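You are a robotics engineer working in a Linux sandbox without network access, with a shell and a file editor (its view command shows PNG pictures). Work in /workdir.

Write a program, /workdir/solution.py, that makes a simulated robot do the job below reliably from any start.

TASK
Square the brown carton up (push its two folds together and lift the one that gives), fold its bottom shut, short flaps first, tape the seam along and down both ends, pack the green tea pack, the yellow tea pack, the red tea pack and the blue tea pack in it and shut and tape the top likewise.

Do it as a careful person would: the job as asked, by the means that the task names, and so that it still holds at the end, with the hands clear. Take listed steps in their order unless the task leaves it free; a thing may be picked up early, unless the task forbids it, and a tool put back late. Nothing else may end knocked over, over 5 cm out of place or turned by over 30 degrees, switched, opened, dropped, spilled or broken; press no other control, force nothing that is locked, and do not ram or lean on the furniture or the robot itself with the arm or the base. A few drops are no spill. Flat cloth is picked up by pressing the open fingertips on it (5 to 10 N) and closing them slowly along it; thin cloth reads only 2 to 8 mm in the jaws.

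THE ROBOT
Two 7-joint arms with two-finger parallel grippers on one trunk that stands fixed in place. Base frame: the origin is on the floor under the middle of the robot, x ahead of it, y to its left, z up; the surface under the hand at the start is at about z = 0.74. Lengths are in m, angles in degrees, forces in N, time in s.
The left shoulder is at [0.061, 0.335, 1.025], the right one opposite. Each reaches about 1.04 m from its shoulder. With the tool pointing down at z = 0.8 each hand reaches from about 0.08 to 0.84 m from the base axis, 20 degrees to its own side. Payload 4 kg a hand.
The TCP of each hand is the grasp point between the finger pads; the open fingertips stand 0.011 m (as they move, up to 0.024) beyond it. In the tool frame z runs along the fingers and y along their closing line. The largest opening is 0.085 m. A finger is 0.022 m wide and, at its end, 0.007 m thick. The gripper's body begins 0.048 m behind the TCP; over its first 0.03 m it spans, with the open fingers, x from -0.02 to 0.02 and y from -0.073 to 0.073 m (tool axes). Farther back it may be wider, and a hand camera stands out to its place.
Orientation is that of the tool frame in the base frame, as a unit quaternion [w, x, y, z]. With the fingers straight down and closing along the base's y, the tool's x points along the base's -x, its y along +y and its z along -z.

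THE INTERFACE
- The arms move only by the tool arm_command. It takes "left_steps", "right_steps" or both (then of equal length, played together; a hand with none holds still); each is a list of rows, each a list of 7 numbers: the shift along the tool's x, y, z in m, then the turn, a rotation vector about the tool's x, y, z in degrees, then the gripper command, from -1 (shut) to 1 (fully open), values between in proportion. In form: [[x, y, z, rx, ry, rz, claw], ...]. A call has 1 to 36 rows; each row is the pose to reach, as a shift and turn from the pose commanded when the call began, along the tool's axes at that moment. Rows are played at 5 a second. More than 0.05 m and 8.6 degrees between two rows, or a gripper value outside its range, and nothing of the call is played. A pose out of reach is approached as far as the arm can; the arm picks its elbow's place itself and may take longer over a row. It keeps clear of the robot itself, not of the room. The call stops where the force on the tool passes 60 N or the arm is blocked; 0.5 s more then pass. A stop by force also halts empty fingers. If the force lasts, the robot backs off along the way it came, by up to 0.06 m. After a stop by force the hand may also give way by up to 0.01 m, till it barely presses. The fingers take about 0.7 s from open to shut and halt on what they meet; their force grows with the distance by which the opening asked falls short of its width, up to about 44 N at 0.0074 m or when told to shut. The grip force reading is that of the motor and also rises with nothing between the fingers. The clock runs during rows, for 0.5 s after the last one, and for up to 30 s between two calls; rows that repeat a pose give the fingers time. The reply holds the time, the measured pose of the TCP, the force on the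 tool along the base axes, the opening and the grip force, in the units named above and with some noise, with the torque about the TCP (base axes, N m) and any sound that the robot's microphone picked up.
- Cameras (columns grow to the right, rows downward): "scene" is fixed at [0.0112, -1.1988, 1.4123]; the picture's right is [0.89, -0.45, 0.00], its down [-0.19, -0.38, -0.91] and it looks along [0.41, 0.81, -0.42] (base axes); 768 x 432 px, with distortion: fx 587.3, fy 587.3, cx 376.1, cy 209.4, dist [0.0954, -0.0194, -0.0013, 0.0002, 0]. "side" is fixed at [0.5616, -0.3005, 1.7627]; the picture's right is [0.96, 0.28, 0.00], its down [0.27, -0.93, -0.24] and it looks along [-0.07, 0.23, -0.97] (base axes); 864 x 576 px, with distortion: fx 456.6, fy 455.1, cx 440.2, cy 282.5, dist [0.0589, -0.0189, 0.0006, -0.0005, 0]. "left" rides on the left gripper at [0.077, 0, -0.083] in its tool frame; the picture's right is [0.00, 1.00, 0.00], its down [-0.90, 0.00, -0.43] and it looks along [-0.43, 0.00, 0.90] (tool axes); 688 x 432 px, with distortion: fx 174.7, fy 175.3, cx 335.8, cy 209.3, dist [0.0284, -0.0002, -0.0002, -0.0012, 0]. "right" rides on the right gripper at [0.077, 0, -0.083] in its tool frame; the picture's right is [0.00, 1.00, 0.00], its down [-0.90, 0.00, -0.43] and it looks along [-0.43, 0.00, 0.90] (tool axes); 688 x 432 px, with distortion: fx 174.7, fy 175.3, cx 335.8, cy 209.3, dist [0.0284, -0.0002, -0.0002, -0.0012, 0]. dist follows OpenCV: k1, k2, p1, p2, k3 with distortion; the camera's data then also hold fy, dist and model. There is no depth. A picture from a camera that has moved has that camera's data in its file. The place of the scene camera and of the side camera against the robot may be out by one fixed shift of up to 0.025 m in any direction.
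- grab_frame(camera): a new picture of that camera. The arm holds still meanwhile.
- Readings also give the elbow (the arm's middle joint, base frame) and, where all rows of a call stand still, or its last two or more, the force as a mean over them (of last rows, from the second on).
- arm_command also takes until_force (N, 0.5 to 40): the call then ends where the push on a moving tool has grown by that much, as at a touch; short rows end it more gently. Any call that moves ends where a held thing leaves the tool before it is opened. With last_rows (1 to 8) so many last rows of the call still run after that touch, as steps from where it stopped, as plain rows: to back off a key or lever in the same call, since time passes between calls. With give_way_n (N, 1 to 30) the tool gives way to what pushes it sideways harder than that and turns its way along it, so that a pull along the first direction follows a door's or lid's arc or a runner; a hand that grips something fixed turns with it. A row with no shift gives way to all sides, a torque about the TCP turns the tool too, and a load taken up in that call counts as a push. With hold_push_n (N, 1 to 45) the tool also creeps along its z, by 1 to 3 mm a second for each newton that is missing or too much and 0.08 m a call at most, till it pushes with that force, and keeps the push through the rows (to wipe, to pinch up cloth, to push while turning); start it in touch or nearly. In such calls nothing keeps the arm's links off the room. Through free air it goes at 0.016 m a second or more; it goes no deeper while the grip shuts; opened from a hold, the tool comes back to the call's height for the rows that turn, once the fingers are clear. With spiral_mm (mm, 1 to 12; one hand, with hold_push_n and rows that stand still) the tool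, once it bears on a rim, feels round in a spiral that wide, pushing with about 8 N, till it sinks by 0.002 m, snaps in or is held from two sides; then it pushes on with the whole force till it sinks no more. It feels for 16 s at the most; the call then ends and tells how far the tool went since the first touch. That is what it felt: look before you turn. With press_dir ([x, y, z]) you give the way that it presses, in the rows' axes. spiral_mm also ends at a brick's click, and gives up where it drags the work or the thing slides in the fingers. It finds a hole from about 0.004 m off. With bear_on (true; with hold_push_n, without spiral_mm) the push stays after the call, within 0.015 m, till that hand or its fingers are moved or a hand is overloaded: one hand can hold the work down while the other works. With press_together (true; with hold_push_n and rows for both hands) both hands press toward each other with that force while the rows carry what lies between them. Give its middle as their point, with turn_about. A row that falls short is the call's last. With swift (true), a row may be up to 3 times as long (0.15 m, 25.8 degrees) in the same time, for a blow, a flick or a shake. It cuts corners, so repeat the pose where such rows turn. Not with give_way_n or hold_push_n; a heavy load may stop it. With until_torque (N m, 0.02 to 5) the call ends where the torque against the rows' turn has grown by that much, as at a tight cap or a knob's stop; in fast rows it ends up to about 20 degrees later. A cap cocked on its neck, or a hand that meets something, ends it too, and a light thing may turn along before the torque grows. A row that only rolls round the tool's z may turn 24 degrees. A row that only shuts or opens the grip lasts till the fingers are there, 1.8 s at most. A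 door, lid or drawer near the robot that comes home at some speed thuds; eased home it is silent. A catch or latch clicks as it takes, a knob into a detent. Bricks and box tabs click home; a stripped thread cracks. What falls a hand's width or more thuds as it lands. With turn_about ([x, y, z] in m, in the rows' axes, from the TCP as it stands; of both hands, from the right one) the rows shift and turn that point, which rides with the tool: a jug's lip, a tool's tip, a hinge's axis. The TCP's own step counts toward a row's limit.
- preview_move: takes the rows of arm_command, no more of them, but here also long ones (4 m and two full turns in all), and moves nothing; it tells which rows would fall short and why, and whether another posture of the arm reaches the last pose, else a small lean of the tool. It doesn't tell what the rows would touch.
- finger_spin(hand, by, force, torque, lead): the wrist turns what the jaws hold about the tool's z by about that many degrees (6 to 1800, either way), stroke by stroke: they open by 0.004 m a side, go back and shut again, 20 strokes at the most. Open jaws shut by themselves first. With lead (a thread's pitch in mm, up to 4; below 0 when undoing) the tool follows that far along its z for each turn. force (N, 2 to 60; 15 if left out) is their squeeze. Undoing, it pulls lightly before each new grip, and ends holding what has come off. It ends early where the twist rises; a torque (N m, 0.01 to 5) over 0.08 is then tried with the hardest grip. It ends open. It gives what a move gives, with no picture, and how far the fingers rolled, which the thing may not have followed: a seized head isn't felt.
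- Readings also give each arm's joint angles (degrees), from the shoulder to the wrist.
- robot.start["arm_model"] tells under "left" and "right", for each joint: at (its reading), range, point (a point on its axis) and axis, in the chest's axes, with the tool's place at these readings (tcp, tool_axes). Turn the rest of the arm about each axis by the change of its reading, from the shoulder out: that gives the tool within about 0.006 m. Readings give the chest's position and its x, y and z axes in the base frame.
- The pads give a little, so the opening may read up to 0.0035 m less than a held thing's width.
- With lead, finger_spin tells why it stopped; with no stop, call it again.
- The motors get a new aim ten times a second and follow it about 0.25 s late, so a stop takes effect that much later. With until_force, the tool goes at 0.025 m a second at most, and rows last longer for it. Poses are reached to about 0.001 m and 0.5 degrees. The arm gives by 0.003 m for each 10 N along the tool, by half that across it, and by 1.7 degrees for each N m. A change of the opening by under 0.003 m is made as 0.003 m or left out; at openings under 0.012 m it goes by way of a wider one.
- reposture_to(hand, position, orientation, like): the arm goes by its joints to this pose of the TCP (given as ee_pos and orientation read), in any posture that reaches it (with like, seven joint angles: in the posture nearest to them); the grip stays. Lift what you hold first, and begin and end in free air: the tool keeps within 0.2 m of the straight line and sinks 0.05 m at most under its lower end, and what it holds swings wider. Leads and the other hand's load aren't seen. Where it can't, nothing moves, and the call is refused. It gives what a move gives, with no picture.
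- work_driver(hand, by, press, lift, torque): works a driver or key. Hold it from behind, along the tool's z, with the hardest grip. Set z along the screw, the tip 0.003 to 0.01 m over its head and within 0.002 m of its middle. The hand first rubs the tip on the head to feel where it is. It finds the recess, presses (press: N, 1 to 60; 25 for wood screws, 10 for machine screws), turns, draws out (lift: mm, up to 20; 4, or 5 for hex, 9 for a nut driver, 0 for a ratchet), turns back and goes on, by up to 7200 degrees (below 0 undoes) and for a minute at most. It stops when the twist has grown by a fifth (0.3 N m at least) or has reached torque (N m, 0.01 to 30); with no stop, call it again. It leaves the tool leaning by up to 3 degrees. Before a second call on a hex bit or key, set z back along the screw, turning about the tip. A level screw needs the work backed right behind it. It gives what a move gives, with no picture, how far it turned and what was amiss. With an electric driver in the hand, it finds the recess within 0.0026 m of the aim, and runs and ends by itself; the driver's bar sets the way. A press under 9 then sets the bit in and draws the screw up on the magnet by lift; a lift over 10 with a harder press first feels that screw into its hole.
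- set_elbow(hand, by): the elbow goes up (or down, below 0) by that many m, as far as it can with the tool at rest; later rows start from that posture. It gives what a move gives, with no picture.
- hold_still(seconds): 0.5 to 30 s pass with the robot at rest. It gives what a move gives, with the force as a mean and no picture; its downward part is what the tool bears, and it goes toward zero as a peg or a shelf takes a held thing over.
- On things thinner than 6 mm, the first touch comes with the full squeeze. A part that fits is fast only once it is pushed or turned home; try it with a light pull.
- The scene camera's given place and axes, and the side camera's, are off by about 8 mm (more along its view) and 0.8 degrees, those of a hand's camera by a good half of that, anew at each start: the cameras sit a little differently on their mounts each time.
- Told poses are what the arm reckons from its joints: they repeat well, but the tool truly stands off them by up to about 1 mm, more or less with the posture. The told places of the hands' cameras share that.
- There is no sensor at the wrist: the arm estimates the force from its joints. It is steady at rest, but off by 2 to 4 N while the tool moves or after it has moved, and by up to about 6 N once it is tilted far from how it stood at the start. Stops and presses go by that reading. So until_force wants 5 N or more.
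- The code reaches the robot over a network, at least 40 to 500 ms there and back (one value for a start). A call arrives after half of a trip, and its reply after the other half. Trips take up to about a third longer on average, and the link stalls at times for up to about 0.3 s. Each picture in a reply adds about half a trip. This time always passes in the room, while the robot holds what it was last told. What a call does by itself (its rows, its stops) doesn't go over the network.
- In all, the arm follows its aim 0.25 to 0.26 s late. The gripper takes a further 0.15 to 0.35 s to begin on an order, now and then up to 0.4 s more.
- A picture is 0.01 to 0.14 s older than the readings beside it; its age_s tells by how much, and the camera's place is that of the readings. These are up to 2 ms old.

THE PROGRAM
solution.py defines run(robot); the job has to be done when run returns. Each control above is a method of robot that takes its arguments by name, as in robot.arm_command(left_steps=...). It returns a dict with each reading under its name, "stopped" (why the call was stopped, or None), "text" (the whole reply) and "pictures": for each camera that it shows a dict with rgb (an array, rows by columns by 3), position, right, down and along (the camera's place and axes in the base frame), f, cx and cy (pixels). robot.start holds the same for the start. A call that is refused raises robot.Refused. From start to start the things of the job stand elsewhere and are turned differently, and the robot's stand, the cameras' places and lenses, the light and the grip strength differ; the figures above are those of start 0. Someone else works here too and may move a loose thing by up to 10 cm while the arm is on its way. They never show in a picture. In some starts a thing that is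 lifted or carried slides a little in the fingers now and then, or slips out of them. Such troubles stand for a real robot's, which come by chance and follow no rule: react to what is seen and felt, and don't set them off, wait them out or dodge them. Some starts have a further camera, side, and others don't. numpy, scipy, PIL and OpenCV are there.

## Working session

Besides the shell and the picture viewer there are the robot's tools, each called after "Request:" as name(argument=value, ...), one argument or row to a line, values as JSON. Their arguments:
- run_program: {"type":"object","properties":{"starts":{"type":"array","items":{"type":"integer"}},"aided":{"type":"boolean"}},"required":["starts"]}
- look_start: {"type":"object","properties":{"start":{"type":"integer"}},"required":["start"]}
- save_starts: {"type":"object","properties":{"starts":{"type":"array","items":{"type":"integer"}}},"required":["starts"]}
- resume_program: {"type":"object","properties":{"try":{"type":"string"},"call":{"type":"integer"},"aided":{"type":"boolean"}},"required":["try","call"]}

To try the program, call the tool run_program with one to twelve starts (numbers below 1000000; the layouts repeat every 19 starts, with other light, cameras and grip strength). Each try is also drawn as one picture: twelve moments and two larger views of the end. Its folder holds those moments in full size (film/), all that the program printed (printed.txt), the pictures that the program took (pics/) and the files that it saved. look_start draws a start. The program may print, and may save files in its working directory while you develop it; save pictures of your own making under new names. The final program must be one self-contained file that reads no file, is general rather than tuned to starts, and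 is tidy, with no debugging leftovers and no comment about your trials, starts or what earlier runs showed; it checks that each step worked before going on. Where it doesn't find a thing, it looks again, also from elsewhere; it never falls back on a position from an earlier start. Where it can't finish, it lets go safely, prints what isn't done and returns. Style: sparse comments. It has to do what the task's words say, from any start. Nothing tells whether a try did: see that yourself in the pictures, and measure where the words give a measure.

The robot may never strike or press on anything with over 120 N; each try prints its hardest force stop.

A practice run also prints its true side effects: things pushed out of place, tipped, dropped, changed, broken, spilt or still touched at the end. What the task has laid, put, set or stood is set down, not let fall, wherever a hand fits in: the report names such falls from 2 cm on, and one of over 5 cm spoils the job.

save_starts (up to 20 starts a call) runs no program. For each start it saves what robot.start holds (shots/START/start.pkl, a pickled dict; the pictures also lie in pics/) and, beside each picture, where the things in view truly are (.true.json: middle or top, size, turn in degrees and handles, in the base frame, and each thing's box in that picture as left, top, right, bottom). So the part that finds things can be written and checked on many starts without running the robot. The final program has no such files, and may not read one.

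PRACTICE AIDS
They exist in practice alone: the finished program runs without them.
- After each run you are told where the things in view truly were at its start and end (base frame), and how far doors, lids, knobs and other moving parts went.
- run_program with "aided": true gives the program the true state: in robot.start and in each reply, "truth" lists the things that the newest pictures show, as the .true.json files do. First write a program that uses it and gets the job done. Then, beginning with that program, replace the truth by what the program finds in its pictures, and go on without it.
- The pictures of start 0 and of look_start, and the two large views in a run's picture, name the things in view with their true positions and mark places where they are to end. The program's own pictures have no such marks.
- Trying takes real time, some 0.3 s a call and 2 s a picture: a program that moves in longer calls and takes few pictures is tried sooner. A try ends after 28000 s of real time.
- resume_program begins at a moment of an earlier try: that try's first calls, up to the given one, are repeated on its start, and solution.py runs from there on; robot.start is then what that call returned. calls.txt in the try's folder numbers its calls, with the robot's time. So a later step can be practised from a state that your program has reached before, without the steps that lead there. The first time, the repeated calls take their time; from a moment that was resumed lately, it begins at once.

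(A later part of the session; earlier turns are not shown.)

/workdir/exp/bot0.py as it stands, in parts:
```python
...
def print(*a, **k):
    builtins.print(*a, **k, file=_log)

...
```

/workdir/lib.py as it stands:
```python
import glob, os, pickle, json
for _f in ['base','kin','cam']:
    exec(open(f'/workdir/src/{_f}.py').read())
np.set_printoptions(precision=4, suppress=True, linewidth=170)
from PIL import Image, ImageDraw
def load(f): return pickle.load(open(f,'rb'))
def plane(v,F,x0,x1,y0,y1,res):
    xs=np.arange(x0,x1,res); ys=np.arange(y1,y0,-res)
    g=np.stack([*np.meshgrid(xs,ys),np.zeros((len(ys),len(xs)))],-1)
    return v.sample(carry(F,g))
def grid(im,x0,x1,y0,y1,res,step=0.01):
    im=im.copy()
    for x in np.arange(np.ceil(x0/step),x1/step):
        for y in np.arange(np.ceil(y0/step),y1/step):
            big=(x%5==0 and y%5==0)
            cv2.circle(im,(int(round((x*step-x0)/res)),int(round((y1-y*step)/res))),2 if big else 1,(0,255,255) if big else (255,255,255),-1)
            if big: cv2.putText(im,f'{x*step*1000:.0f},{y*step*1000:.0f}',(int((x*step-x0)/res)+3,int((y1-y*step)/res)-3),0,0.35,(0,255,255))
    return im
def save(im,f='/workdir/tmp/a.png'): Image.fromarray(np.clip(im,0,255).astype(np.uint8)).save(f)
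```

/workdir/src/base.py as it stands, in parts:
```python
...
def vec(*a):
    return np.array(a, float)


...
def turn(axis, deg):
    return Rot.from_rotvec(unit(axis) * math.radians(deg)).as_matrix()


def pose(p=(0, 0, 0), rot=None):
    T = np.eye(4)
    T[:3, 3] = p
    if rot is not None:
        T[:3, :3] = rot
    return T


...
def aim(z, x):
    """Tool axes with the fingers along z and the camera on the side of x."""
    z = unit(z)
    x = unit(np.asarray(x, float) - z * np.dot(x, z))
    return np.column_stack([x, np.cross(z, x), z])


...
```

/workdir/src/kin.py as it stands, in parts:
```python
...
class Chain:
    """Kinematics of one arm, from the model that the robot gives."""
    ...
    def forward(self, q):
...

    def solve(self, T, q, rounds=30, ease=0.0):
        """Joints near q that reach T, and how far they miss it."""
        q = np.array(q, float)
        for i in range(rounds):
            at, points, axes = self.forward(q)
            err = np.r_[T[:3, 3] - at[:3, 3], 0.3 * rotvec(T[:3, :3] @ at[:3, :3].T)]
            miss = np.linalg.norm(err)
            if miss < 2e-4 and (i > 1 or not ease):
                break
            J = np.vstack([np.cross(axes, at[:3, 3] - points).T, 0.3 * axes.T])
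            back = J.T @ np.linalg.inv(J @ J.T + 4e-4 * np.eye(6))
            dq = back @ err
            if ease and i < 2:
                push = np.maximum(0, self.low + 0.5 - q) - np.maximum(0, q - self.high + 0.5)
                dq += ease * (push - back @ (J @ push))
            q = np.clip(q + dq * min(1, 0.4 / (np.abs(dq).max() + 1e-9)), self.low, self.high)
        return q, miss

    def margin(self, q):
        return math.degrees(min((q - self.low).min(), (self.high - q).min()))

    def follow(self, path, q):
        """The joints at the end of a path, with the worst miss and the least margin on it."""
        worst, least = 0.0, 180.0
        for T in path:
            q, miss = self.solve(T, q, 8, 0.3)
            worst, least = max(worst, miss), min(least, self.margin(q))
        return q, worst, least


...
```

View /workdir/tmp/a.png

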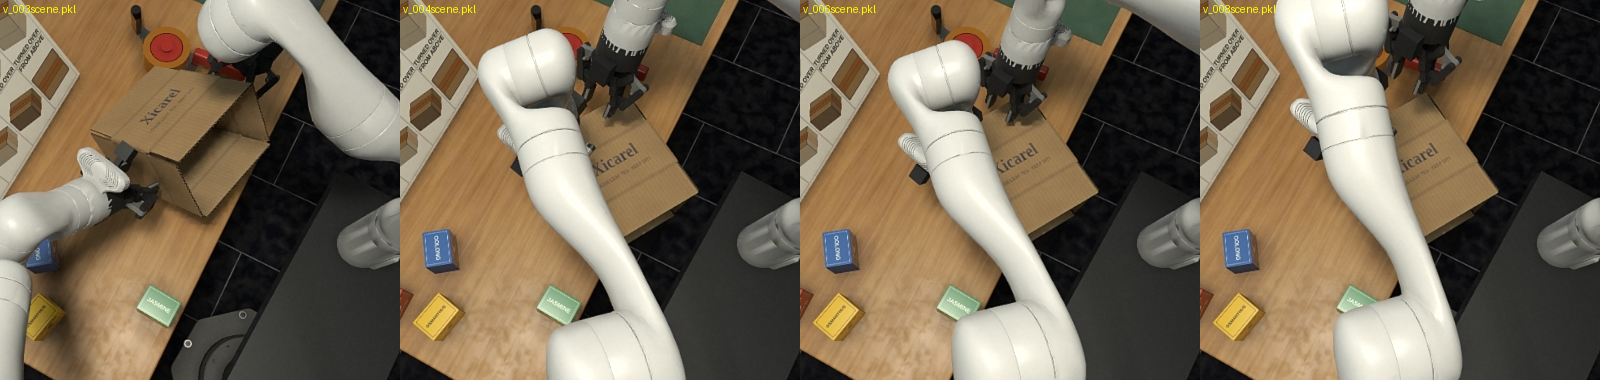

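```bash
cd /workdir; cat >> src/kin.py <<'E'

    def postures(self, T, q):
        """Joint sets that reach T, with the elbow swung round and the wrist both ways."""
        found = []
        out = math.atan2(*(T[:3, 3] - 0.31 * T[:3, 2] - self.points[1])[1::-1]) * self.axes[0][2]
        for seed in (q, [out, 0.6, 0, 1.5, 0, 1, 0], [out, 0.6, 0, 1.5, 1.5, 1, 1.5], [out, 0.6, 0, 1.5, -1.5, 1, -1.5]):
            first, miss = self.solve(T, seed, 40, free=True)
            if miss < 1e-3 and first[3] > 0:
                break
        else:
            return []
        for sense in (1, -1):
            now, way = first, None
            for _ in range(14):
                now, miss = self.solve(T, now, 4, free=True)
                at, points, axes = self.forward(now)
                if way is not None or sense > 0:
                    upright = now if now[1] > 0 else now * (1, -1, 1, 1, 1, 1, 1) + vec(1, 0, 1, 0, 0, 0, 0) * math.pi
                    for c in (upright, upright * (1, 1, 1, 1, 1, -1, 1) + vec(0, 0, 0, 0, 1, 0, 1) * math.pi):
                        c = (c + math.pi) % (2 * math.pi) - math.pi
                        if miss < 1e-3 and self.margin(c) > 0 and points[3, 2] > self.points[1, 2] - 0.08:
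                            found.append(c)
                null = np.linalg.svd(np.vstack([np.cross(axes, at[:3, 3] - points).T, axes.T]))[2][-1]
                way = null * (sense if way is None else np.sign(null @ way))
                now = now + 0.35 * way
        return found
E
python3 - <<'E'
s=open('/workdir/src/kin.py').read()
s=s.replace("def solve(self, T, q, rounds=30, ease=0.0):","def solve(self, T, q, rounds=30, ease=0.0, free=False):")
s=s.replace('''            q = np.clip(q + dq * min(1, 0.4 / (np.abs(dq).max() + 1e-9)), self.low, self.high)
''','''            q = q + dq * min(1, 0.4 / (np.abs(dq).max() + 1e-9))
            if not free:
                q = np.clip(q, self.low, self.high)
''')
s=s.replace("q, miss = self.solve(T, q, 8, 0.3)","q, miss = self.solve(T, q, 8)")
open('/workdir/src/kin.py','w').write(s)
E
cat >> lib.py <<'E'
_d=load('/workdir/shots/0/start.pkl')
CH={h:Chain(_d['arm_model'][h],pose(_d['chest position'])) for h in (L,R)}
Q0={h:np.radians(_d[h+'_joint angles']) for h in (L,R)}
def sind(a): return math.sin(math.radians(a))
def cosd(a): return math.cos(math.radians(a))
def tool_at(point, rot, local): return pose(np.array(point) - rot @ np.array(local), rot)
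def bestq(h,path):
    best=(-1,None)
    for q in CH[h].postures(path[0],Q0[h]):
        if CH[h].margin(q)<=best[0]: continue
        e,w,m=CH[h].follow(path,q)
        if w<1e-3 and m>best[0]: best=(m,q)
    return best
E
cat > tmp/t.py <<'E'
from lib import *
import sys
h=sys.argv[1]; s=-1 if h==L else 1
for yaw in (-90,-110):
  for cam,tilt in ((-1,45),(1,25),(1,45),(1,60)):
    for a0 in (45,60,75):
        row=[]
        for x,y in ((0.44,-0.35),(0.44,-0.17),(0.48,-0.25),(0.53,-0.3),(0.53,-0.17)):
            W=pose((x,y,0.8135),turn(Z,yaw))
            rot = turn(X, a0) @ turn(Y, tilt * s) @ aim(-Z, cam*s * X)
            T = tool_at(vec(s * 0.1035, 0, 0), rot, (0, 0, 0.018))
            path=[W@pose((0,0,min(0.08,0.4*t)),turn(X,-90*t))@T for t in np.linspace(0,1,8)]
            row.append(round(bestq(h,path)[0]))
        print(h,yaw,'cam',cam,'tilt',tilt,'a0',a0,row)
E
time (./py tmp/t.py left > tmp/l.txt & ./py tmp/t.py right > tmp/r.txt; wait); paste tmp/l.txt tmp/r.txt
```

```text
Traceback (most recent call last):
Traceback (most recent call last):
  File "/workdir/tmp/t.py", line 13, in <module>
    row.append(round(bestq(h,path)[0]))
                     ~~~~~^^^^^^^^
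  File "/workdir/tmp/t.py", line 13, in <module>
    row.append(round(bestq(h,path)[0]))
                     ~~~~~^^^^^^^^
  File "/workdir/lib.py", line 28, in bestq
    for q in CH[h].postures(path[0],Q0[h]):
             ^^^^^^^^^^^^^^
  File "/workdir/lib.py", line 28, in bestq
    for q in CH[h].postures(path[0],Q0[h]):
             ^^^^^^^^^^^^^^
AttributeError: 'Chain' object has no attribute 'postures'
AttributeError: 'Chain' object has no attribute 'postures'

real	0m0.941s
user	0m1.317s
sys	0m0.201s
```

```bash
cd /workdir && ls && cat src/base.py src/kin.py src/cam.py
```

```text
__pycache__
exp
last
lg
lib.py
mk
mont.py
pics
py
runs
shots
solution.py
src
start0
summ.py
tmp
import math
import time

import cv2
import numpy as np
from scipy import ndimage, optimize
from scipy.spatial.transform import Rotation as Rot

L, R = "left", "right"
X, Y, Z = np.eye(3)


def vec(*a):
    return np.array(a, float)


def unit(v):
    return np.asarray(v, float) / np.linalg.norm(v)


def turn(axis, deg):
    return Rot.from_rotvec(unit(axis) * math.radians(deg)).as_matrix()


def pose(p=(0, 0, 0), rot=None):
    T = np.eye(4)
    T[:3, 3] = p
    if rot is not None:
        T[:3, :3] = rot
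    return T


def inv(T):
    return pose(-T[:3, :3].T @ T[:3, 3], T[:3, :3].T)


def carry(T, pts):
    return np.asarray(pts, float) @ T[:3, :3].T + T[:3, 3]


def shifted(T, d):
    return pose(T[:3, 3] + d, T[:3, :3])


def about(point, axis, deg):
    rot = turn(axis, deg)
    return pose(np.asarray(point, float) - rot @ np.asarray(point, float), rot)


def aim(z, x):
    """Tool axes with the fingers along z and the camera on the side of x."""
    z = unit(z)
    x = unit(np.asarray(x, float) - z * np.dot(x, z))
    return np.column_stack([x, np.cross(z, x), z])


def rotvec(rot):
    return Rot.from_matrix(rot).as_rotvec()


def apart(A, B):
    return (np.linalg.norm(A[:3, 3] - B[:3, 3]),
            math.degrees(np.linalg.norm(rotvec(A[:3, :3].T @ B[:3, :3]))))


def blend(A, B, t):
    rot = A[:3, :3] @ Rot.from_rotvec(t * rotvec(A[:3, :3].T @ B[:3, :3])).as_matrix()
    return pose(A[:3, 3] * (1 - t) + B[:3, 3] * t, rot)


def skew(a):
    return np.array([[0, -a[2], a[1]], [a[2], 0, -a[0]], [-a[1], a[0], 0]])


class Chain:
    """Kinematics of one arm, from the model that the robot gives."""

    def __init__(self, model, chest):
        self.zero = np.radians(model["at"])
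        self.low, self.high = np.radians(np.array(model["range"])).T
        self.points = carry(chest, model["point"])
        self.axes = np.array([unit(chest[:3, :3] @ a) for a in model["axis"]])
        self.k = np.array([skew(a) for a in self.axes])
        self.kk = self.k @ self.k
        axes = Rot.from_matrix(np.array(model["tool_axes"]).T).as_matrix()
        self.tool = chest @ pose(model["tcp"], axes)

    def forward(self, q):
        d = q - self.zero
        steps = np.eye(3) + np.sin(d)[:, None, None] * self.k + (1 - np.cos(d))[:, None, None] * self.kk
        rot, off = np.eye(3), np.zeros(3)
        points, axes = np.empty((7, 3)), np.empty((7, 3))
        for i in range(7):
            points[i], axes[i] = rot @ self.points[i] + off, rot @ self.axes[i]
            rot = rot @ steps[i]
            off = points[i] - rot @ self.points[i]
        return pose(off, rot) @ self.tool, points, axes

    def solve(self, T, q, rounds=30, ease=0.0, free=False):
        """Joints near q that reach T, and how far they miss it."""
        q = np.array(q, float)
        for i in range(rounds):
            at, points, axes = self.forward(q)
            err = np.r_[T[:3, 3] - at[:3, 3], 0.3 * rotvec(T[:3, :3] @ at[:3, :3].T)]
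            miss = np.linalg.norm(err)
            if miss < 2e-4 and (i > 1 or not ease):
                break
            J = np.vstack([np.cross(axes, at[:3, 3] - points).T, 0.3 * axes.T])
            back = J.T @ np.linalg.inv(J @ J.T + 4e-4 * np.eye(6))
            dq = back @ err
            if ease and i < 2:
                push = np.maximum(0, self.low + 0.5 - q) - np.maximum(0, q - self.high + 0.5)
                dq += ease * (push - back @ (J @ push))
            q = q + dq * min(1, 0.4 / (np.abs(dq).max() + 1e-9))
            if not free:
                q = np.clip(q, self.low, self.high)
        return q, miss

    def margin(self, q):
        return math.degrees(min((q - self.low).min(), (self.high - q).min()))

    def follow(self, path, q):
        """The joints at the end of a path, with the worst miss and the least margin on it."""
        worst, least = 0.0, 180.0
        for T in path:
            q, miss = self.solve(T, q, 8)
            worst, least = max(worst, miss), min(least, self.margin(q))
        return q, worst, least


def swing(A, B, extra=0):
    """Poses from A to B; the roll about the fingers takes that many more full turns."""
    tip = np.cross(A[:3, 2], B[:3, 2])
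    lean = math.atan2(np.linalg.norm(tip), A[:3, 2] @ B[:3, 2])
    tip = tip / (np.linalg.norm(tip) + 1e-12) * lean
    rest = (Rot.from_rotvec(tip).as_matrix() @ A[:3, :3]).T @ B[:3, :3]
    roll = math.degrees(math.atan2(rest[1, 0], rest[0, 0])) + 360 * extra
    n = max(1, math.ceil(math.hypot(roll, math.degrees(lean)) / 8.4), math.ceil(apart(A, B)[0] / 0.048))
    return [pose(A[:3, 3] * (1 - t) + B[:3, 3] * t,
                 Rot.from_rotvec(tip * t).as_matrix() @ A[:3, :3] @ turn(Z, roll * t))
            for t in np.arange(1, n + 1) / n]

    def postures(self, T, q):
        """Joint sets that reach T, with the elbow swung round and the wrist both ways."""
        found = []
        out = math.atan2(*(T[:3, 3] - 0.31 * T[:3, 2] - self.points[1])[1::-1]) * self.axes[0][2]
        for seed in (q, [out, 0.6, 0, 1.5, 0, 1, 0], [out, 0.6, 0, 1.5, 1.5, 1, 1.5], [out, 0.6, 0, 1.5, -1.5, 1, -1.5]):
            first, miss = self.solve(T, seed, 40, free=True)
            if miss < 1e-3 and first[3] > 0:
                break
        else:
            return []
        for sense in (1, -1):
            now, way = first, None
            for _ in range(14):
                now, miss = self.solve(T, now, 4, free=True)
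                at, points, axes = self.forward(now)
                if way is not None or sense > 0:
                    upright = now if now[1] > 0 else now * (1, -1, 1, 1, 1, 1, 1) + vec(1, 0, 1, 0, 0, 0, 0) * math.pi
                    for c in (upright, upright * (1, 1, 1, 1, 1, -1, 1) + vec(0, 0, 0, 0, 1, 0, 1) * math.pi):
                        c = (c + math.pi) % (2 * math.pi) - math.pi
                        if miss < 1e-3 and self.margin(c) > 0 and points[3, 2] > self.points[1, 2] - 0.08:
                            found.append(c)
                null = np.linalg.svd(np.vstack([np.cross(axes, at[:3, 3] - points).T, axes.T]))[2][-1]
                way = null * (sense if way is None else np.sign(null @ way))
                now = now + 0.35 * way
        return found


class View:
    """One picture with its camera."""

    def __init__(self, pic):
        self.rgb = np.asarray(pic["rgb"], np.uint8)
        axes = np.column_stack([pic["right"], pic["down"], pic["along"]])
        self.T = pose(pic["position"], Rot.from_matrix(axes).as_matrix())
        self.f = vec(pic["f"], pic.get("fy", pic["f"]))
        self.c = vec(pic["cx"], pic["cy"])
        self.dist = np.array(pic.get("dist", np.zeros(5)), float)

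    def pixels(self, pts):
        q = (np.asarray(pts, float) - self.T[:3, 3]) @ self.T[:3, :3]
        depth = np.maximum(q[..., 2], 1e-4)
        x, y = q[..., 0] / depth, q[..., 1] / depth
        k1, k2, p1, p2, k3 = self.dist
        rr = np.minimum(x * x + y * y, 1.3 * np.sum((self.c / self.f) ** 2))
        grow = 1 + rr * (k1 + rr * (k2 + rr * k3))
        u = x * grow + 2 * p1 * x * y + p2 * (rr + 2 * x * x)
        v = y * grow + p1 * (rr + 2 * y * y) + 2 * p2 * x * y
        out = np.stack([u, v], -1) * self.f + self.c
        out[(q[..., 2] < 0.005) | (x * x + y * y > rr)] = -1000
        return out

    def rays(self, px):
        K = np.array([[self.f[0], 0, self.c[0]], [0, self.f[1], self.c[1]], [0, 0, 1]])
        xy = cv2.undistortPoints(np.asarray(px, float).reshape(-1, 1, 2), K, self.dist)[:, 0]
        return np.column_stack([xy, np.ones(len(xy))]) @ self.T[:3, :3].T

    def on_level(self, px, z):
        rays = self.rays(px)
        return self.T[:3, 3] + rays * ((z - self.T[2, 3]) / rays[:, 2:])

    def sample(self, pts, image=None):
        px = self.pixels(pts).astype(np.float32)
        return cv2.remap(self.rgb if image is None else image, px[..., 0], px[..., 1], cv2.INTER_LINEAR)
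```

```bash
cd /workdir && cat exp/bot0.py exp/e6.py exp/e7.py lib.py mk lg py tmp/t.py mont.py; ls runs
```

```text
import pickle, json, builtins
_log = open('log.txt', 'w', buffering=1)
def print(*a, **k):
    builtins.print(*a, **k, file=_log)

np.set_printoptions(precision=4, suppress=True, linewidth=170)

class Bot:
    def __init__(self, robot):
        self.robot = robot
        self.last = robot.start
        self.cmd = {h: self.at(h) for h in (L, R)}
        self.gap = {h: min(0.085, self.last[h + "_finger_gap"]) for h in (L, R)}
        self.n = 0
        self.truth = {}
        self.note(self.last)

    def note(self, r):
        for t in r.get("truth", None) or []:
            if isinstance(t, dict):
                self.truth[t["name"]] = t

    def at(self, h):
        w, x, y, z = self.last[h + "_orientation"]
        return pose(self.last[h + "_ee_pos"], Rot.from_quat([x, y, z, w]).as_matrix())

    def force(self, h):
        return np.array(self.last[h + "_wrist_force"])

    def show(self, tag="", hands=(L, R)):
        r = self.last
        for h in hands:
            print(f"[{r['clock']:.1f}] {tag}", h[0], np.array(r[h + "_ee_pos"]), "err", np.round(1000 * (np.array(r[h + "_ee_pos"]) - self.cmd[h][:3, 3]), 1), "%.1fdeg" % apart(self.at(h), self.cmd[h])[1], "F", r[h + "_wrist_force"], "T", r[h + "_torque"], "gap", r[h + "_finger_gap"], r[h + "_grasp_force"], "q", np.round(r[h + "_joint angles"]))
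        for l in r["text"].split("\n"):
            if not l.startswith(("left_", "right_", "chest", "clock")) and "allow a turn" not in l and "stopped in" not in l and "out of reach" not in l:
                print("    >", l)

    def go(self, left=None, right=None, lgap=None, rgap=None, speed=0.2, spin=40, rows=1, **kw):
        """Each of left/right: a pose or a list of poses (equal length)."""
        way = {L: left, R: right}
        way = {h: (w if isinstance(w, list) else [w]) for h, w in way.items() if w is not None}
        for h, g in ((L, lgap), (R, rgap)):
            if g is not None:
                self.gap[h] = g
                if h not in way:
                    way[h] = [self.cmd[h]]
        m = max(len(w) for w in way.values())
        way = {h: w + [w[-1]] * (m - len(w)) for h, w in way.items()}
        path = {h: [] for h in way}
        prev = dict(self.cmd)
        for i in range(m):
            n = rows
            for h in way:
                d, a = apart(prev[h], way[h][i])
                n = max(n, math.ceil(d / (speed / 5) - 1e-6), math.ceil(a / (spin / 5) - 1e-6))
            for h in way:
                path[h] += [blend(prev[h], way[h][i], (k + 1) / n) for k in range(n)]
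                prev[h] = way[h][i]
        total = len(next(iter(path.values())))
        a = 0
        while a < total:
            args = dict(kw)
            for h in path:
                back = inv(self.cmd[h])
                out = []
                for T in path[h][a:a + 36]:
                    D = back @ T
                    out.append([*map(float, D[:3, 3]), *map(float, np.degrees(rotvec(D[:3, :3]))), float(np.clip(self.gap[h] / 0.085 * 2 - 1, -1, 1))])
                args[h + "_steps"] = out
            self.last = self.robot.arm_command(**args)
            self.note(self.last)
            for h in path:
                self.cmd[h] = path[h][a:a + 36][-1]
            why = self.last["stopped"]
            if why or "hold_push_n" in kw or "give_way_n" in kw or "out of reach" in self.last["text"]:
                print("  cut:", (why or "")[:190], [l[:200] for l in self.last["text"].split("\n") if "out of reach" in l])
                for h in path:
                    self.cmd[h] = self.at(h)
                if why and "left the tool" in why:
                    a += int(why.split()[3])
                    a = min(a, total - 1)
                    return self.go(**{h: path[h][a:] for h in path}, speed=speed * 1.01, spin=spin * 1.001, **kw)
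                if why or "out of reach" in self.last["text"]:
                    return False
            a += 36
        return True

    def look(self, cam, name=None):
        r = self.robot.grab_frame(camera=cam)
        self.note(r)
        p = r["pictures"][cam]
        self.n += 1
        pickle.dump(dict(p, truth=r.get("truth"), cam=cam, hands={h: self.at(h) for h in (L, R)}, gaps={h: self.last[h + "_finger_gap"] for h in (L, R)}), open(f"v_{name or self.n}.pkl", "wb"))
        return p

CAM_P = vec(0.077, 0, -0.083)
CAM_R = np.column_stack([vec(0, 1, 0), unit(vec(-0.903, 0, -0.43)), unit(vec(-0.43, 0, 0.903))])

def view_pose(eye, target, down):
    z = unit(np.array(target) - eye)
    y = unit(np.array(down) - z * np.dot(down, z))
    C = pose(eye, np.column_stack([np.cross(y, z), y, z]))
    return C @ inv(pose(CAM_P, CAM_R))

def state(b, tag="", cams=("side",)):
    b.truth = {}
    for c in cams:
        b.look(c, f"{b.n:03d}{c}")
    s = []
    for k, t in b.truth.items():
        if "now" in t:
            s.append("".join(w[0] for w in k.split()[2:]) + "=%.0f" % t["now"])
        elif k == "brown carton":
            s.append(f"@{t['centre']} yaw {t['yaw']} tilt {t['tilt']}")
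        elif not any(w in k for w in ("tea pack", "inside", "leaflet", "tape gun")):
            s.append("\n        " + str(t))
    print("  STATE", tag, b.n - 1, " ".join(sorted(s, reverse=True)))

def carton_frame(b):
    t = b.truth["brown carton"]
    return pose((t["centre"][0], t["centre"][1], 0.74), turn(Z, t["yaw"]))

def sind(a): return math.sin(math.radians(a))
def cosd(a): return math.cos(math.radians(a))

def tool_at(point, rot, local):
    return pose(np.array(point) - rot @ np.array(local), rot)

def chains(robot):
    m = robot.start.get("arm_model") or ARM_MODEL
    chest = pose(robot.start["chest position"], np.array(robot.start["chest axes"]).T)
    return {h: Chain(m[h], chest) for h in (L, R)}

def resample(A, path, n):
    full = [A] + path
    out = []
    for k in range(1, n + 1):
        s = k * len(path) / n
        i = min(int(s), len(path) - 1)
        out.append(blend(full[i], full[i + 1], s - i))
    return out

def travel(b, left=None, right=None, **kw):
    if not hasattr(b, "chain"):
        b.chain = chains(b.robot)
    paths = {}
    for h, T in ((L, left), (R, right)):
        if T is None:
            continue
        best = None
        for extra in (0, 1, -1):
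            p = swing(b.cmd[h], T, extra)
            if extra and len(p) > 42:
                continue
            q, worst, least = b.chain[h].follow(p, np.radians(b.last[h + "_joint angles"]))
            cost = worst * 10000 + max(0, abs(np.degrees(q[6])) - 120) + len(p) * 0.1
            if best is None or cost < best[0]:
                best = cost, p, q, worst
        print("  plan", h, np.round(np.degrees(best[2])), "miss %.4f" % best[3])
        paths[h] = best[1]
    n = max(len(p) for p in paths.values())
    return b.go(**{h: resample(b.cmd[h], p, n) for h, p in paths.items()}, speed=0.249, spin=42.9, **kw)

ARM_MODEL = {'left': {'at': [13.86, 22.28, -24.48, 82.77, 9.29, 76.89, 141.15], 'range': [[-175.0, 175.0], [-126.0, 126.0], [-175.0, 175.0], [2.0, 145.0], [-175.0, 175.0], [-117.0, 117.0], [-175.0, 175.0]], 'point': [[0.06, 0.33, -0.1284], [0.0613, 0.3352, 0.0], [0.1402, 0.3223, 0.1947], [0.2139, 0.2982, 0.3904], [0.3684, 0.1659, 0.3443], [0.4487, 0.101, 0.3204], [0.4487, 0.1008, 0.1529]], 'axis': [[0.0, 0.0, -1.0], [0.2395, 0.9709, 0.0], [0.368, -0.0908, 0.9254], [0.5902, 0.7918, -0.1571], [0.7591, -0.6106, -0.2258], [0.6268, 0.7792, 0.0002], [0.0009, -0.0005, -1.0]], 'slides': [False, False, False, False, False, False, False], 'tcp': [0.4488, 0.1007, 0.0109], 'tool_axes': [[-1.0, -0.0007, -0.0009], [-0.0007, 1.0, -0.0005], [0.0009, -0.0005, -1.0]]}, 'right': {'at': [-31.02, 21.29, -72.34, 86.57, 20.39, 86.84, 138.99], 'range': [[-175.0, 175.0], [-126.0, 126.0], [-175.0, 175.0], [2.0, 145.0], [-175.0, 175.0], [-117.0, 117.0], [-175.0, 175.0]], 'point': [[0.06, -0.33, -0.1284], [0.0572, -0.3346, 0.0], [0.1194, -0.3794, 0.196], [0.181, -0.4142, 0.3942], [0.3336, -0.2724, 0.3852], [0.413, -0.2025, 0.3794], [0.4132, -0.2025, 0.212]], 'axis': [[0.0, 0.0, 1.0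], [0.5153, 0.857, 0.0], [-0.3112, 0.1871, -0.9317], [-0.6046, 0.7174, 0.346], [-0.7505, -0.6586, 0.0542], [-0.6597, 0.7516, -0.002], [-0.0021, 0.0008, 1.0]], 'slides': [False, False, False, False, False, False, False], 'tcp': [0.4135, -0.2026, 0.0699], 'tool_axes': [[-1.0, -0.0047, -0.0021], [-0.0047, 1.0, -0.0008], [0.0021, -0.0008, -1.0]]}}

def now(b, tag=""):
    s = []
    for t in b.last["truth"]:
        k = t["name"]
        if "now" in t and k not in ("brown carton back wall",):
            s.append("".join(w[0] for w in k.split()[2:]) + "=%.1f" % t["now"])
        elif k == "brown carton":
            s.append(f"@{t['centre']} yaw {t['yaw']} tilt {t['tilt']}")
    print(f"[{b.last['clock']:.1f}]", tag, " ".join(sorted(s, reverse=True)), "F", b.last["left_wrist_force"], b.last["right_wrist_force"])

def wait(b, s):
    b.last = b.robot.hold_still(seconds=s)
    b.note(b.last)

TH = 0.0035
def tip(gap):
    return float(np.interp(gap, (0, 0.02, 0.05, 0.075, 0.085), (0.024, 0.0238, 0.0205, 0.0144, 0.011)))

def box_frame(b):
    """Centre frame: x along, y to the top, z front to back."""
    th = [t["now"] if "back" not in k else 180 - t["now"] for k, t in b.truth.items() if k.endswith("wall")][0]
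    u, n = vec(cosd(th), 0, sind(th)), vec(sind(th), 0, -cosd(th))
    mid = {"front": -0.07 * u - Z * TH / 2, "back": 0.07 * u + Z * TH / 2, "left": -0.1 * X - n * TH / 2, "right": 0.1 * X + n * TH / 2}
    A, B = [], []
    for k, t in b.truth.items():
        w = k.split()
        if k == "brown carton":
            A.append(mid["front"]); B.append(t["centre"])
        elif k.endswith("wall"):
            A.append(mid[w[2]]); B.append(t["centre"])
        elif k.endswith("flap"):
            A.append(mid[w[2]] + Y * (0.047 if w[2] in (L, R) else 0.0505) * (1 if w[3] == "top" else -1)); B.append(t["pivot"])
    A, B = np.array(A), np.array(B)
    rot = Rot.align_vectors(B - B.mean(0), A - A.mean(0))[0].as_matrix()
    T = pose(B.mean(0) - rot @ A.mean(0), rot)
    print("  box", T[:3, 3], "x", T[:3, 0], "top", T[:3, 1], "fit %.4f" % np.abs(carry(T, A) - B).max())
    return T

def level(T):
    x = unit(T[:3, 0] * (1, 1, 0))
    return pose(T[:3, 3], np.column_stack([x, np.cross(Z, x), Z]))

def roll(b, W, deg, a0, rise, z_at=0.0, squeeze=0.007):
    def hand(s, out, ang, dz):
        rot = turn(X, a0) @ turn(Y, 45 * s) @ aim(-Z, -s * X)
        T = tool_at(vec(s * (0.1035 + out), 0, z_at), rot, (0.011, 0, tip(0.06)))
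        return W @ pose((0, 0, dz), turn(X, ang)) @ T
    up = 0.16 * Z
    travel(b, left=shifted(hand(-1, 0.04, 0, 0), up), right=shifted(hand(1, 0.04, 0, 0), up), lgap=0.06, rgap=0.06)
    b.go(left=[hand(-1, 0.04, 0, 0), hand(-1, 0.01, 0, 0)], right=[hand(1, 0.04, 0, 0), hand(1, 0.01, 0, 0)]); b.show()
    b.go(left=hand(-1, -squeeze, 0, 0), right=hand(1, -squeeze, 0, 0), speed=0.03); now(b, "squeezed")
    top = 0.145 + 0.015 - (W[2, 3] - 0.74)
    way = [(0, top * 0.5)] + [(deg * t, top * min(1, 0.5 + 2 * t)) for t in np.linspace(0, 1, 16)[1:]] + [(deg, rise)]
    b.go(left=[hand(-1, -squeeze, *w) for w in way], right=[hand(1, -squeeze, *w) for w in way], speed=0.06); now(b, "rolled"); b.show()
    b.go(left=hand(-1, 0.03, deg, rise), right=hand(1, 0.03, deg, rise), speed=0.03)
    b.go(left=shifted(hand(-1, 0.05, deg, rise), up), right=shifted(hand(1, 0.05, deg, rise), up))

def run(robot):
    b = Bot(robot)
    C = carton_frame(b)
    def lp(x, z, tilt):
        rot = turn(Y, -tilt) @ aim(-Z, X)
        T = tool_at((x, 0, 0), rot, (0.011, 0, 0.0144))
        T[2, 3] += z - carry(T, (-0.011, 0, 0.0144))[2]
        return C @ T
    def rp(x, z, tilt):
        return C @ tool_at((x, 0, z), turn(Y, tilt) @ aim(-Z, X), (-0.011, 0, 0.0144))
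    travel(b, left=lp(-0.112, 0.2, 0), right=rp(0.252, 0.2, 0), lgap=0.075, rgap=0.075)
    b.go(left=lp(-0.112, 0.003, 0), right=rp(0.252, 0.003, 0))
    def both(a, back=0):
        s = np.interp(a, (5, 8, 15, 30, 45), (0.022, 0.016, 0.010, 0.005, 0.003))
        sh = 0.13 * (1 - cosd(min(a, 90)))
        return (lp(sh - 0.1 - 0.0035 * sind(a) + s, 0.003, 0),
                rp(sh + 0.1 + 0.14 * cosd(a) + 0.0035 * sind(a) - s, 0.003 + 0.14 * (sind(a) - sind(2)), 0))
    def sweep(f, A):
        P = [f(a) for a in A]
        b.go(left=[p[0] for p in P] if P[0][0] is not None else None, right=[p[1] for p in P], speed=0.05); now(b, A[-1])
    sweep(both, [2]); sweep(both, [3, 4, 5, 6, 8, 10, 12, 15, 20, 25, 30, 35, 40])
    b.go(right=rp(0.03 + 0.25, 0.06, 0), speed=0.05); now(b, "free")
    b.go(left=[lp(-0.08, 0.004, 0), lp(-0.08, 0.1, 0)], right=rp(0.28, 0.2, 0))
    state(b, "", ("side",))
    def vp(x, z, tilt):
        """x: the pad at the fold, z: the leading tip's height"""
        rot = turn(Y, tilt) @ aim(-Z, Y)
        T = tool_at((x, 0, 0), rot, (0, 0.025, 0.0205 - 0.05 * math.tan(math.radians(max(tilt, 0)))))
        T[2, 3] += z - carry(T, (0, -0.025 - (0.007 if tilt < 0 else 0), 0.0205))[2]
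        return C @ T
    def two(a):
        sh = 0.13 * (1 - cosd(max(40, min(a, 90))))
        xl = min(0.02 * cosd(a) / sind(a) - 0.0035 / sind(a), 0.012)
        return lp(sh - 0.1 + xl + np.interp(a, (15, 50), (0.012, 0.004)) - 2 * (0.01 if a < 11 else 0), 0.003, 48), vp(sh + 0.1 + 0.14 * cosd(a) + 0.002 + (0.012 if a < 11 else 0), 0.007 + 0.14 * sind(a) + 0.002, 20)
    l, r = two(10)
    travel(b, left=shifted(l, 0.09 * Z), right=shifted(r, 0.1 * Z), rgap=0.05)
    b.go(left=l, right=r); b.show()
    sweep(two, [11, 13] + list(range(15, 96, 5))); state(b, "", ("side", "scene"))
    def three(a, press=0.004):
        tilt = np.interp(a, (95, 125), (20, -3))
        return None, C @ tool_at((0.13 + 0.1 + 0.14 * cosd(a) + 0.002 - 0.05 / cosd(20), 0, 0.007 + 0.14 * sind(a) - press), turn(Y, tilt) @ aim(-Z, Y), (0, -0.025, 0.0205))
    sweep(three, [97])
    b.go(left=[shifted(b.cmd[L], C[:3, :3] @ d) for d in (vec(-0.02, 0, 0.015), vec(-0.12, 0, 0.15))]); now(b, "left off")
    for a in range(110, 171, 10):
        sweep(three, [a - 7.5, a - 5, a - 2.5, a])
        if a == 120:
            state(b, "", ("side", "scene"))
        if a > 110 and b.force(R)[2] > 18:
            break
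    state(b, "", ("side", "scene"))
    for a in range(a - 10, 95, -10):
        sweep(lambda a: three(a, 0), [a + 5, a])
    b.go(right=shifted(b.cmd[R], 0.05 * Z), speed=0.05); now(b, "free")
    wait(b, 10); now(b, "wait")
    state(b, "", ("side", "scene"))

def run(robot):
    b = Bot(robot)
    b.go(right=shifted(b.cmd[R], vec(0, -0.08, 0.05)))
    state(b, "", ("side", "scene"))
    W = level(box_frame(b))
    roll(b, W, -90, 55, 0.1225 + 0.001 - 0.0735)
    state(b, "", ("side", "scene"))
    W = level(box_frame(b))
    def push(s, a, r=0.055):
        tilt = np.interp(a, (0, 60, 90, 135), (45, 25, 15, 10))
        p = vec(s * (0.1018 - r * sind(a) + 0.002 * cosd(a)), 0, 0.047 + r * cosd(a) + 0.002 * sind(a))
        return W @ tool_at(p, turn(Y, tilt * s) @ aim(-Z, s * X), (np.interp(a, (70, 90), (-0.011, 0.011)), 0, tip(0.04)))
    travel(b, left=shifted(push(-1, -20), 0.05 * Z), right=shifted(push(1, -20), 0.05 * Z), lgap=0.04, rgap=0.04)
    def sweep(A, r=0.055):
        b.go(left=[push(-1, a, r) for a in A], right=[push(1, a, r) for a in A], speed=0.05); now(b, A[-1])
    sweep(range(-20, 46, 5)); sweep(range(50, 91, 5), 0.045); state(b, "", ("scene", "side"))
    sweep(range(90, 10, -10), 0.045); wait(b, 2); now(b, "rest")
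    sweep(range(20, 91, 10), 0.045); wait(b, 15); sweep(range(90, 10, -10), 0.045)
    sweep(range(20, 101, 10), 0.045)
    for a in (110, 120, 130, 140):
        sweep([a - 5, a], 0.045)
        if b.force(L)[2] > 12:
            break
    b.show()
    state(b, "", ("scene", "side"))
    b.go(left=shifted(b.cmd[L], 0.1 * Z), right=shifted(b.cmd[R], 0.1 * Z), speed=0.05); now(b, "rest")
    wait(b, 10); now(b, "rest")
    state(b, "", ("scene", "side"))
import glob, os, pickle, json
for _f in ['base','kin','cam']:
    exec(open(f'/workdir/src/{_f}.py').read())
np.set_printoptions(precision=4, suppress=True, linewidth=170)
from PIL import Image, ImageDraw
def load(f): return pickle.load(open(f,'rb'))
def plane(v,F,x0,x1,y0,y1,res):
    xs=np.arange(x0,x1,res); ys=np.arange(y1,y0,-res)
    g=np.stack([*np.meshgrid(xs,ys),np.zeros((len(ys),len(xs)))],-1)
    return v.sample(carry(F,g))
def grid(im,x0,x1,y0,y1,res,step=0.01):
    im=im.copy()
    for x in np.arange(np.ceil(x0/step),x1/step):
        for y in np.arange(np.ceil(y0/step),y1/step):
            big=(x%5==0 and y%5==0)
            cv2.circle(im,(int(round((x*step-x0)/res)),int(round((y1-y*step)/res))),2 if big else 1,(0,255,255) if big else (255,255,255),-1)
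            if big: cv2.putText(im,f'{x*step*1000:.0f},{y*step*1000:.0f}',(int((x*step-x0)/res)+3,int((y1-y*step)/res)-3),0,0.35,(0,255,255))
    return im
def save(im,f='/workdir/tmp/a.png'): Image.fromarray(np.clip(im,0,255).astype(np.uint8)).save(f)
_d=load('/workdir/shots/0/start.pkl')
CH={h:Chain(_d['arm_model'][h],pose(_d['chest position'])) for h in (L,R)}
Q0={h:np.radians(_d[h+'_joint angles']) for h in (L,R)}
def sind(a): return math.sin(math.radians(a))
def cosd(a): return math.cos(math.radians(a))
def tool_at(point, rot, local): return pose(np.array(point) - rot @ np.array(local), rot)
def bestq(h,path):
    best=(-1,None)
    for q in CH[h].postures(path[0],Q0[h]):
        if CH[h].margin(q)<=best[0]: continue
        e,w,m=CH[h].follow(path,q)
        if w<1e-3 and m>best[0]: best=(m,q)
    return best
#!/bin/bash
cd /workdir; cat src/base.py src/kin.py src/cam.py exp/bot0.py "$@" > solution.py; python3 -m py_compile solution.py
#!/bin/bash
d=$(ls -d /workdir/runs/* | sort -V | tail -1); ln -sfn $d /workdir/last; echo $d; cut -c1-${1:-200} $d/log.txt | sed -E "s/ [rlfb][tb]f=-?0(\.[0-9])?//g"
#!/bin/bash
cd /workdir; PYTHONPATH=$PYTHONPATH:/workdir exec python3 "$@"
from lib import *
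import sys
h=sys.argv[1]; s=-1 if h==L else 1
for yaw in (-90,-110):
  for cam,tilt in ((-1,45),(1,25),(1,45),(1,60)):
    for a0 in (45,60,75):
        row=[]
        for x,y in ((0.44,-0.35),(0.44,-0.17),(0.48,-0.25),(0.53,-0.3),(0.53,-0.17)):
            W=pose((x,y,0.8135),turn(Z,yaw))
            rot = turn(X, a0) @ turn(Y, tilt * s) @ aim(-Z, cam*s * X)
            T = tool_at(vec(s * 0.1035, 0, 0), rot, (0, 0, 0.018))
            path=[W@pose((0,0,min(0.08,0.4*t)),turn(X,-90*t))@T for t in np.linspace(0,1,8)]
            row.append(round(bestq(h,path)[0]))
        print(h,yaw,'cam',cam,'tilt',tilt,'a0',a0,row)
import sys,pickle,glob,os
from PIL import Image, ImageDraw
# usage: mont.py out cols scale [crop=l,t,r,b] files...
out,cols,scale=sys.argv[1],int(sys.argv[2]),float(sys.argv[3])
crop=None; ims=[]
for f in sys.argv[4:]:
    if f.startswith('crop='):
        crop=tuple(map(int,f[5:].split(','))) if f[5:] else None; continue
    im=Image.fromarray(pickle.load(open(f,'rb'))['rgb']) if f.endswith('.pkl') else Image.open(f).convert('RGB')
    if crop: im=im.crop(crop)
    im=im.resize((int(im.width*scale),int(im.height*scale)),Image.LANCZOS)
    ImageDraw.Draw(im).text((3,3),os.path.basename(f),fill=(255,255,0))
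    ims.append(im)
w=max(i.width for i in ims);h=max(i.height for i in ims)
M=Image.new('RGB',(w*min(cols,len(ims)),h*((len(ims)+cols-1)//cols)))
for i,im in enumerate(ims): M.paste(im,(i%cols*w,i//cols*h))
M.save(out)
002_start12
003_start12
004_start0
005_start0
006_start0
007_start0
008_start18
009_start18
010_start18
011_start18
```

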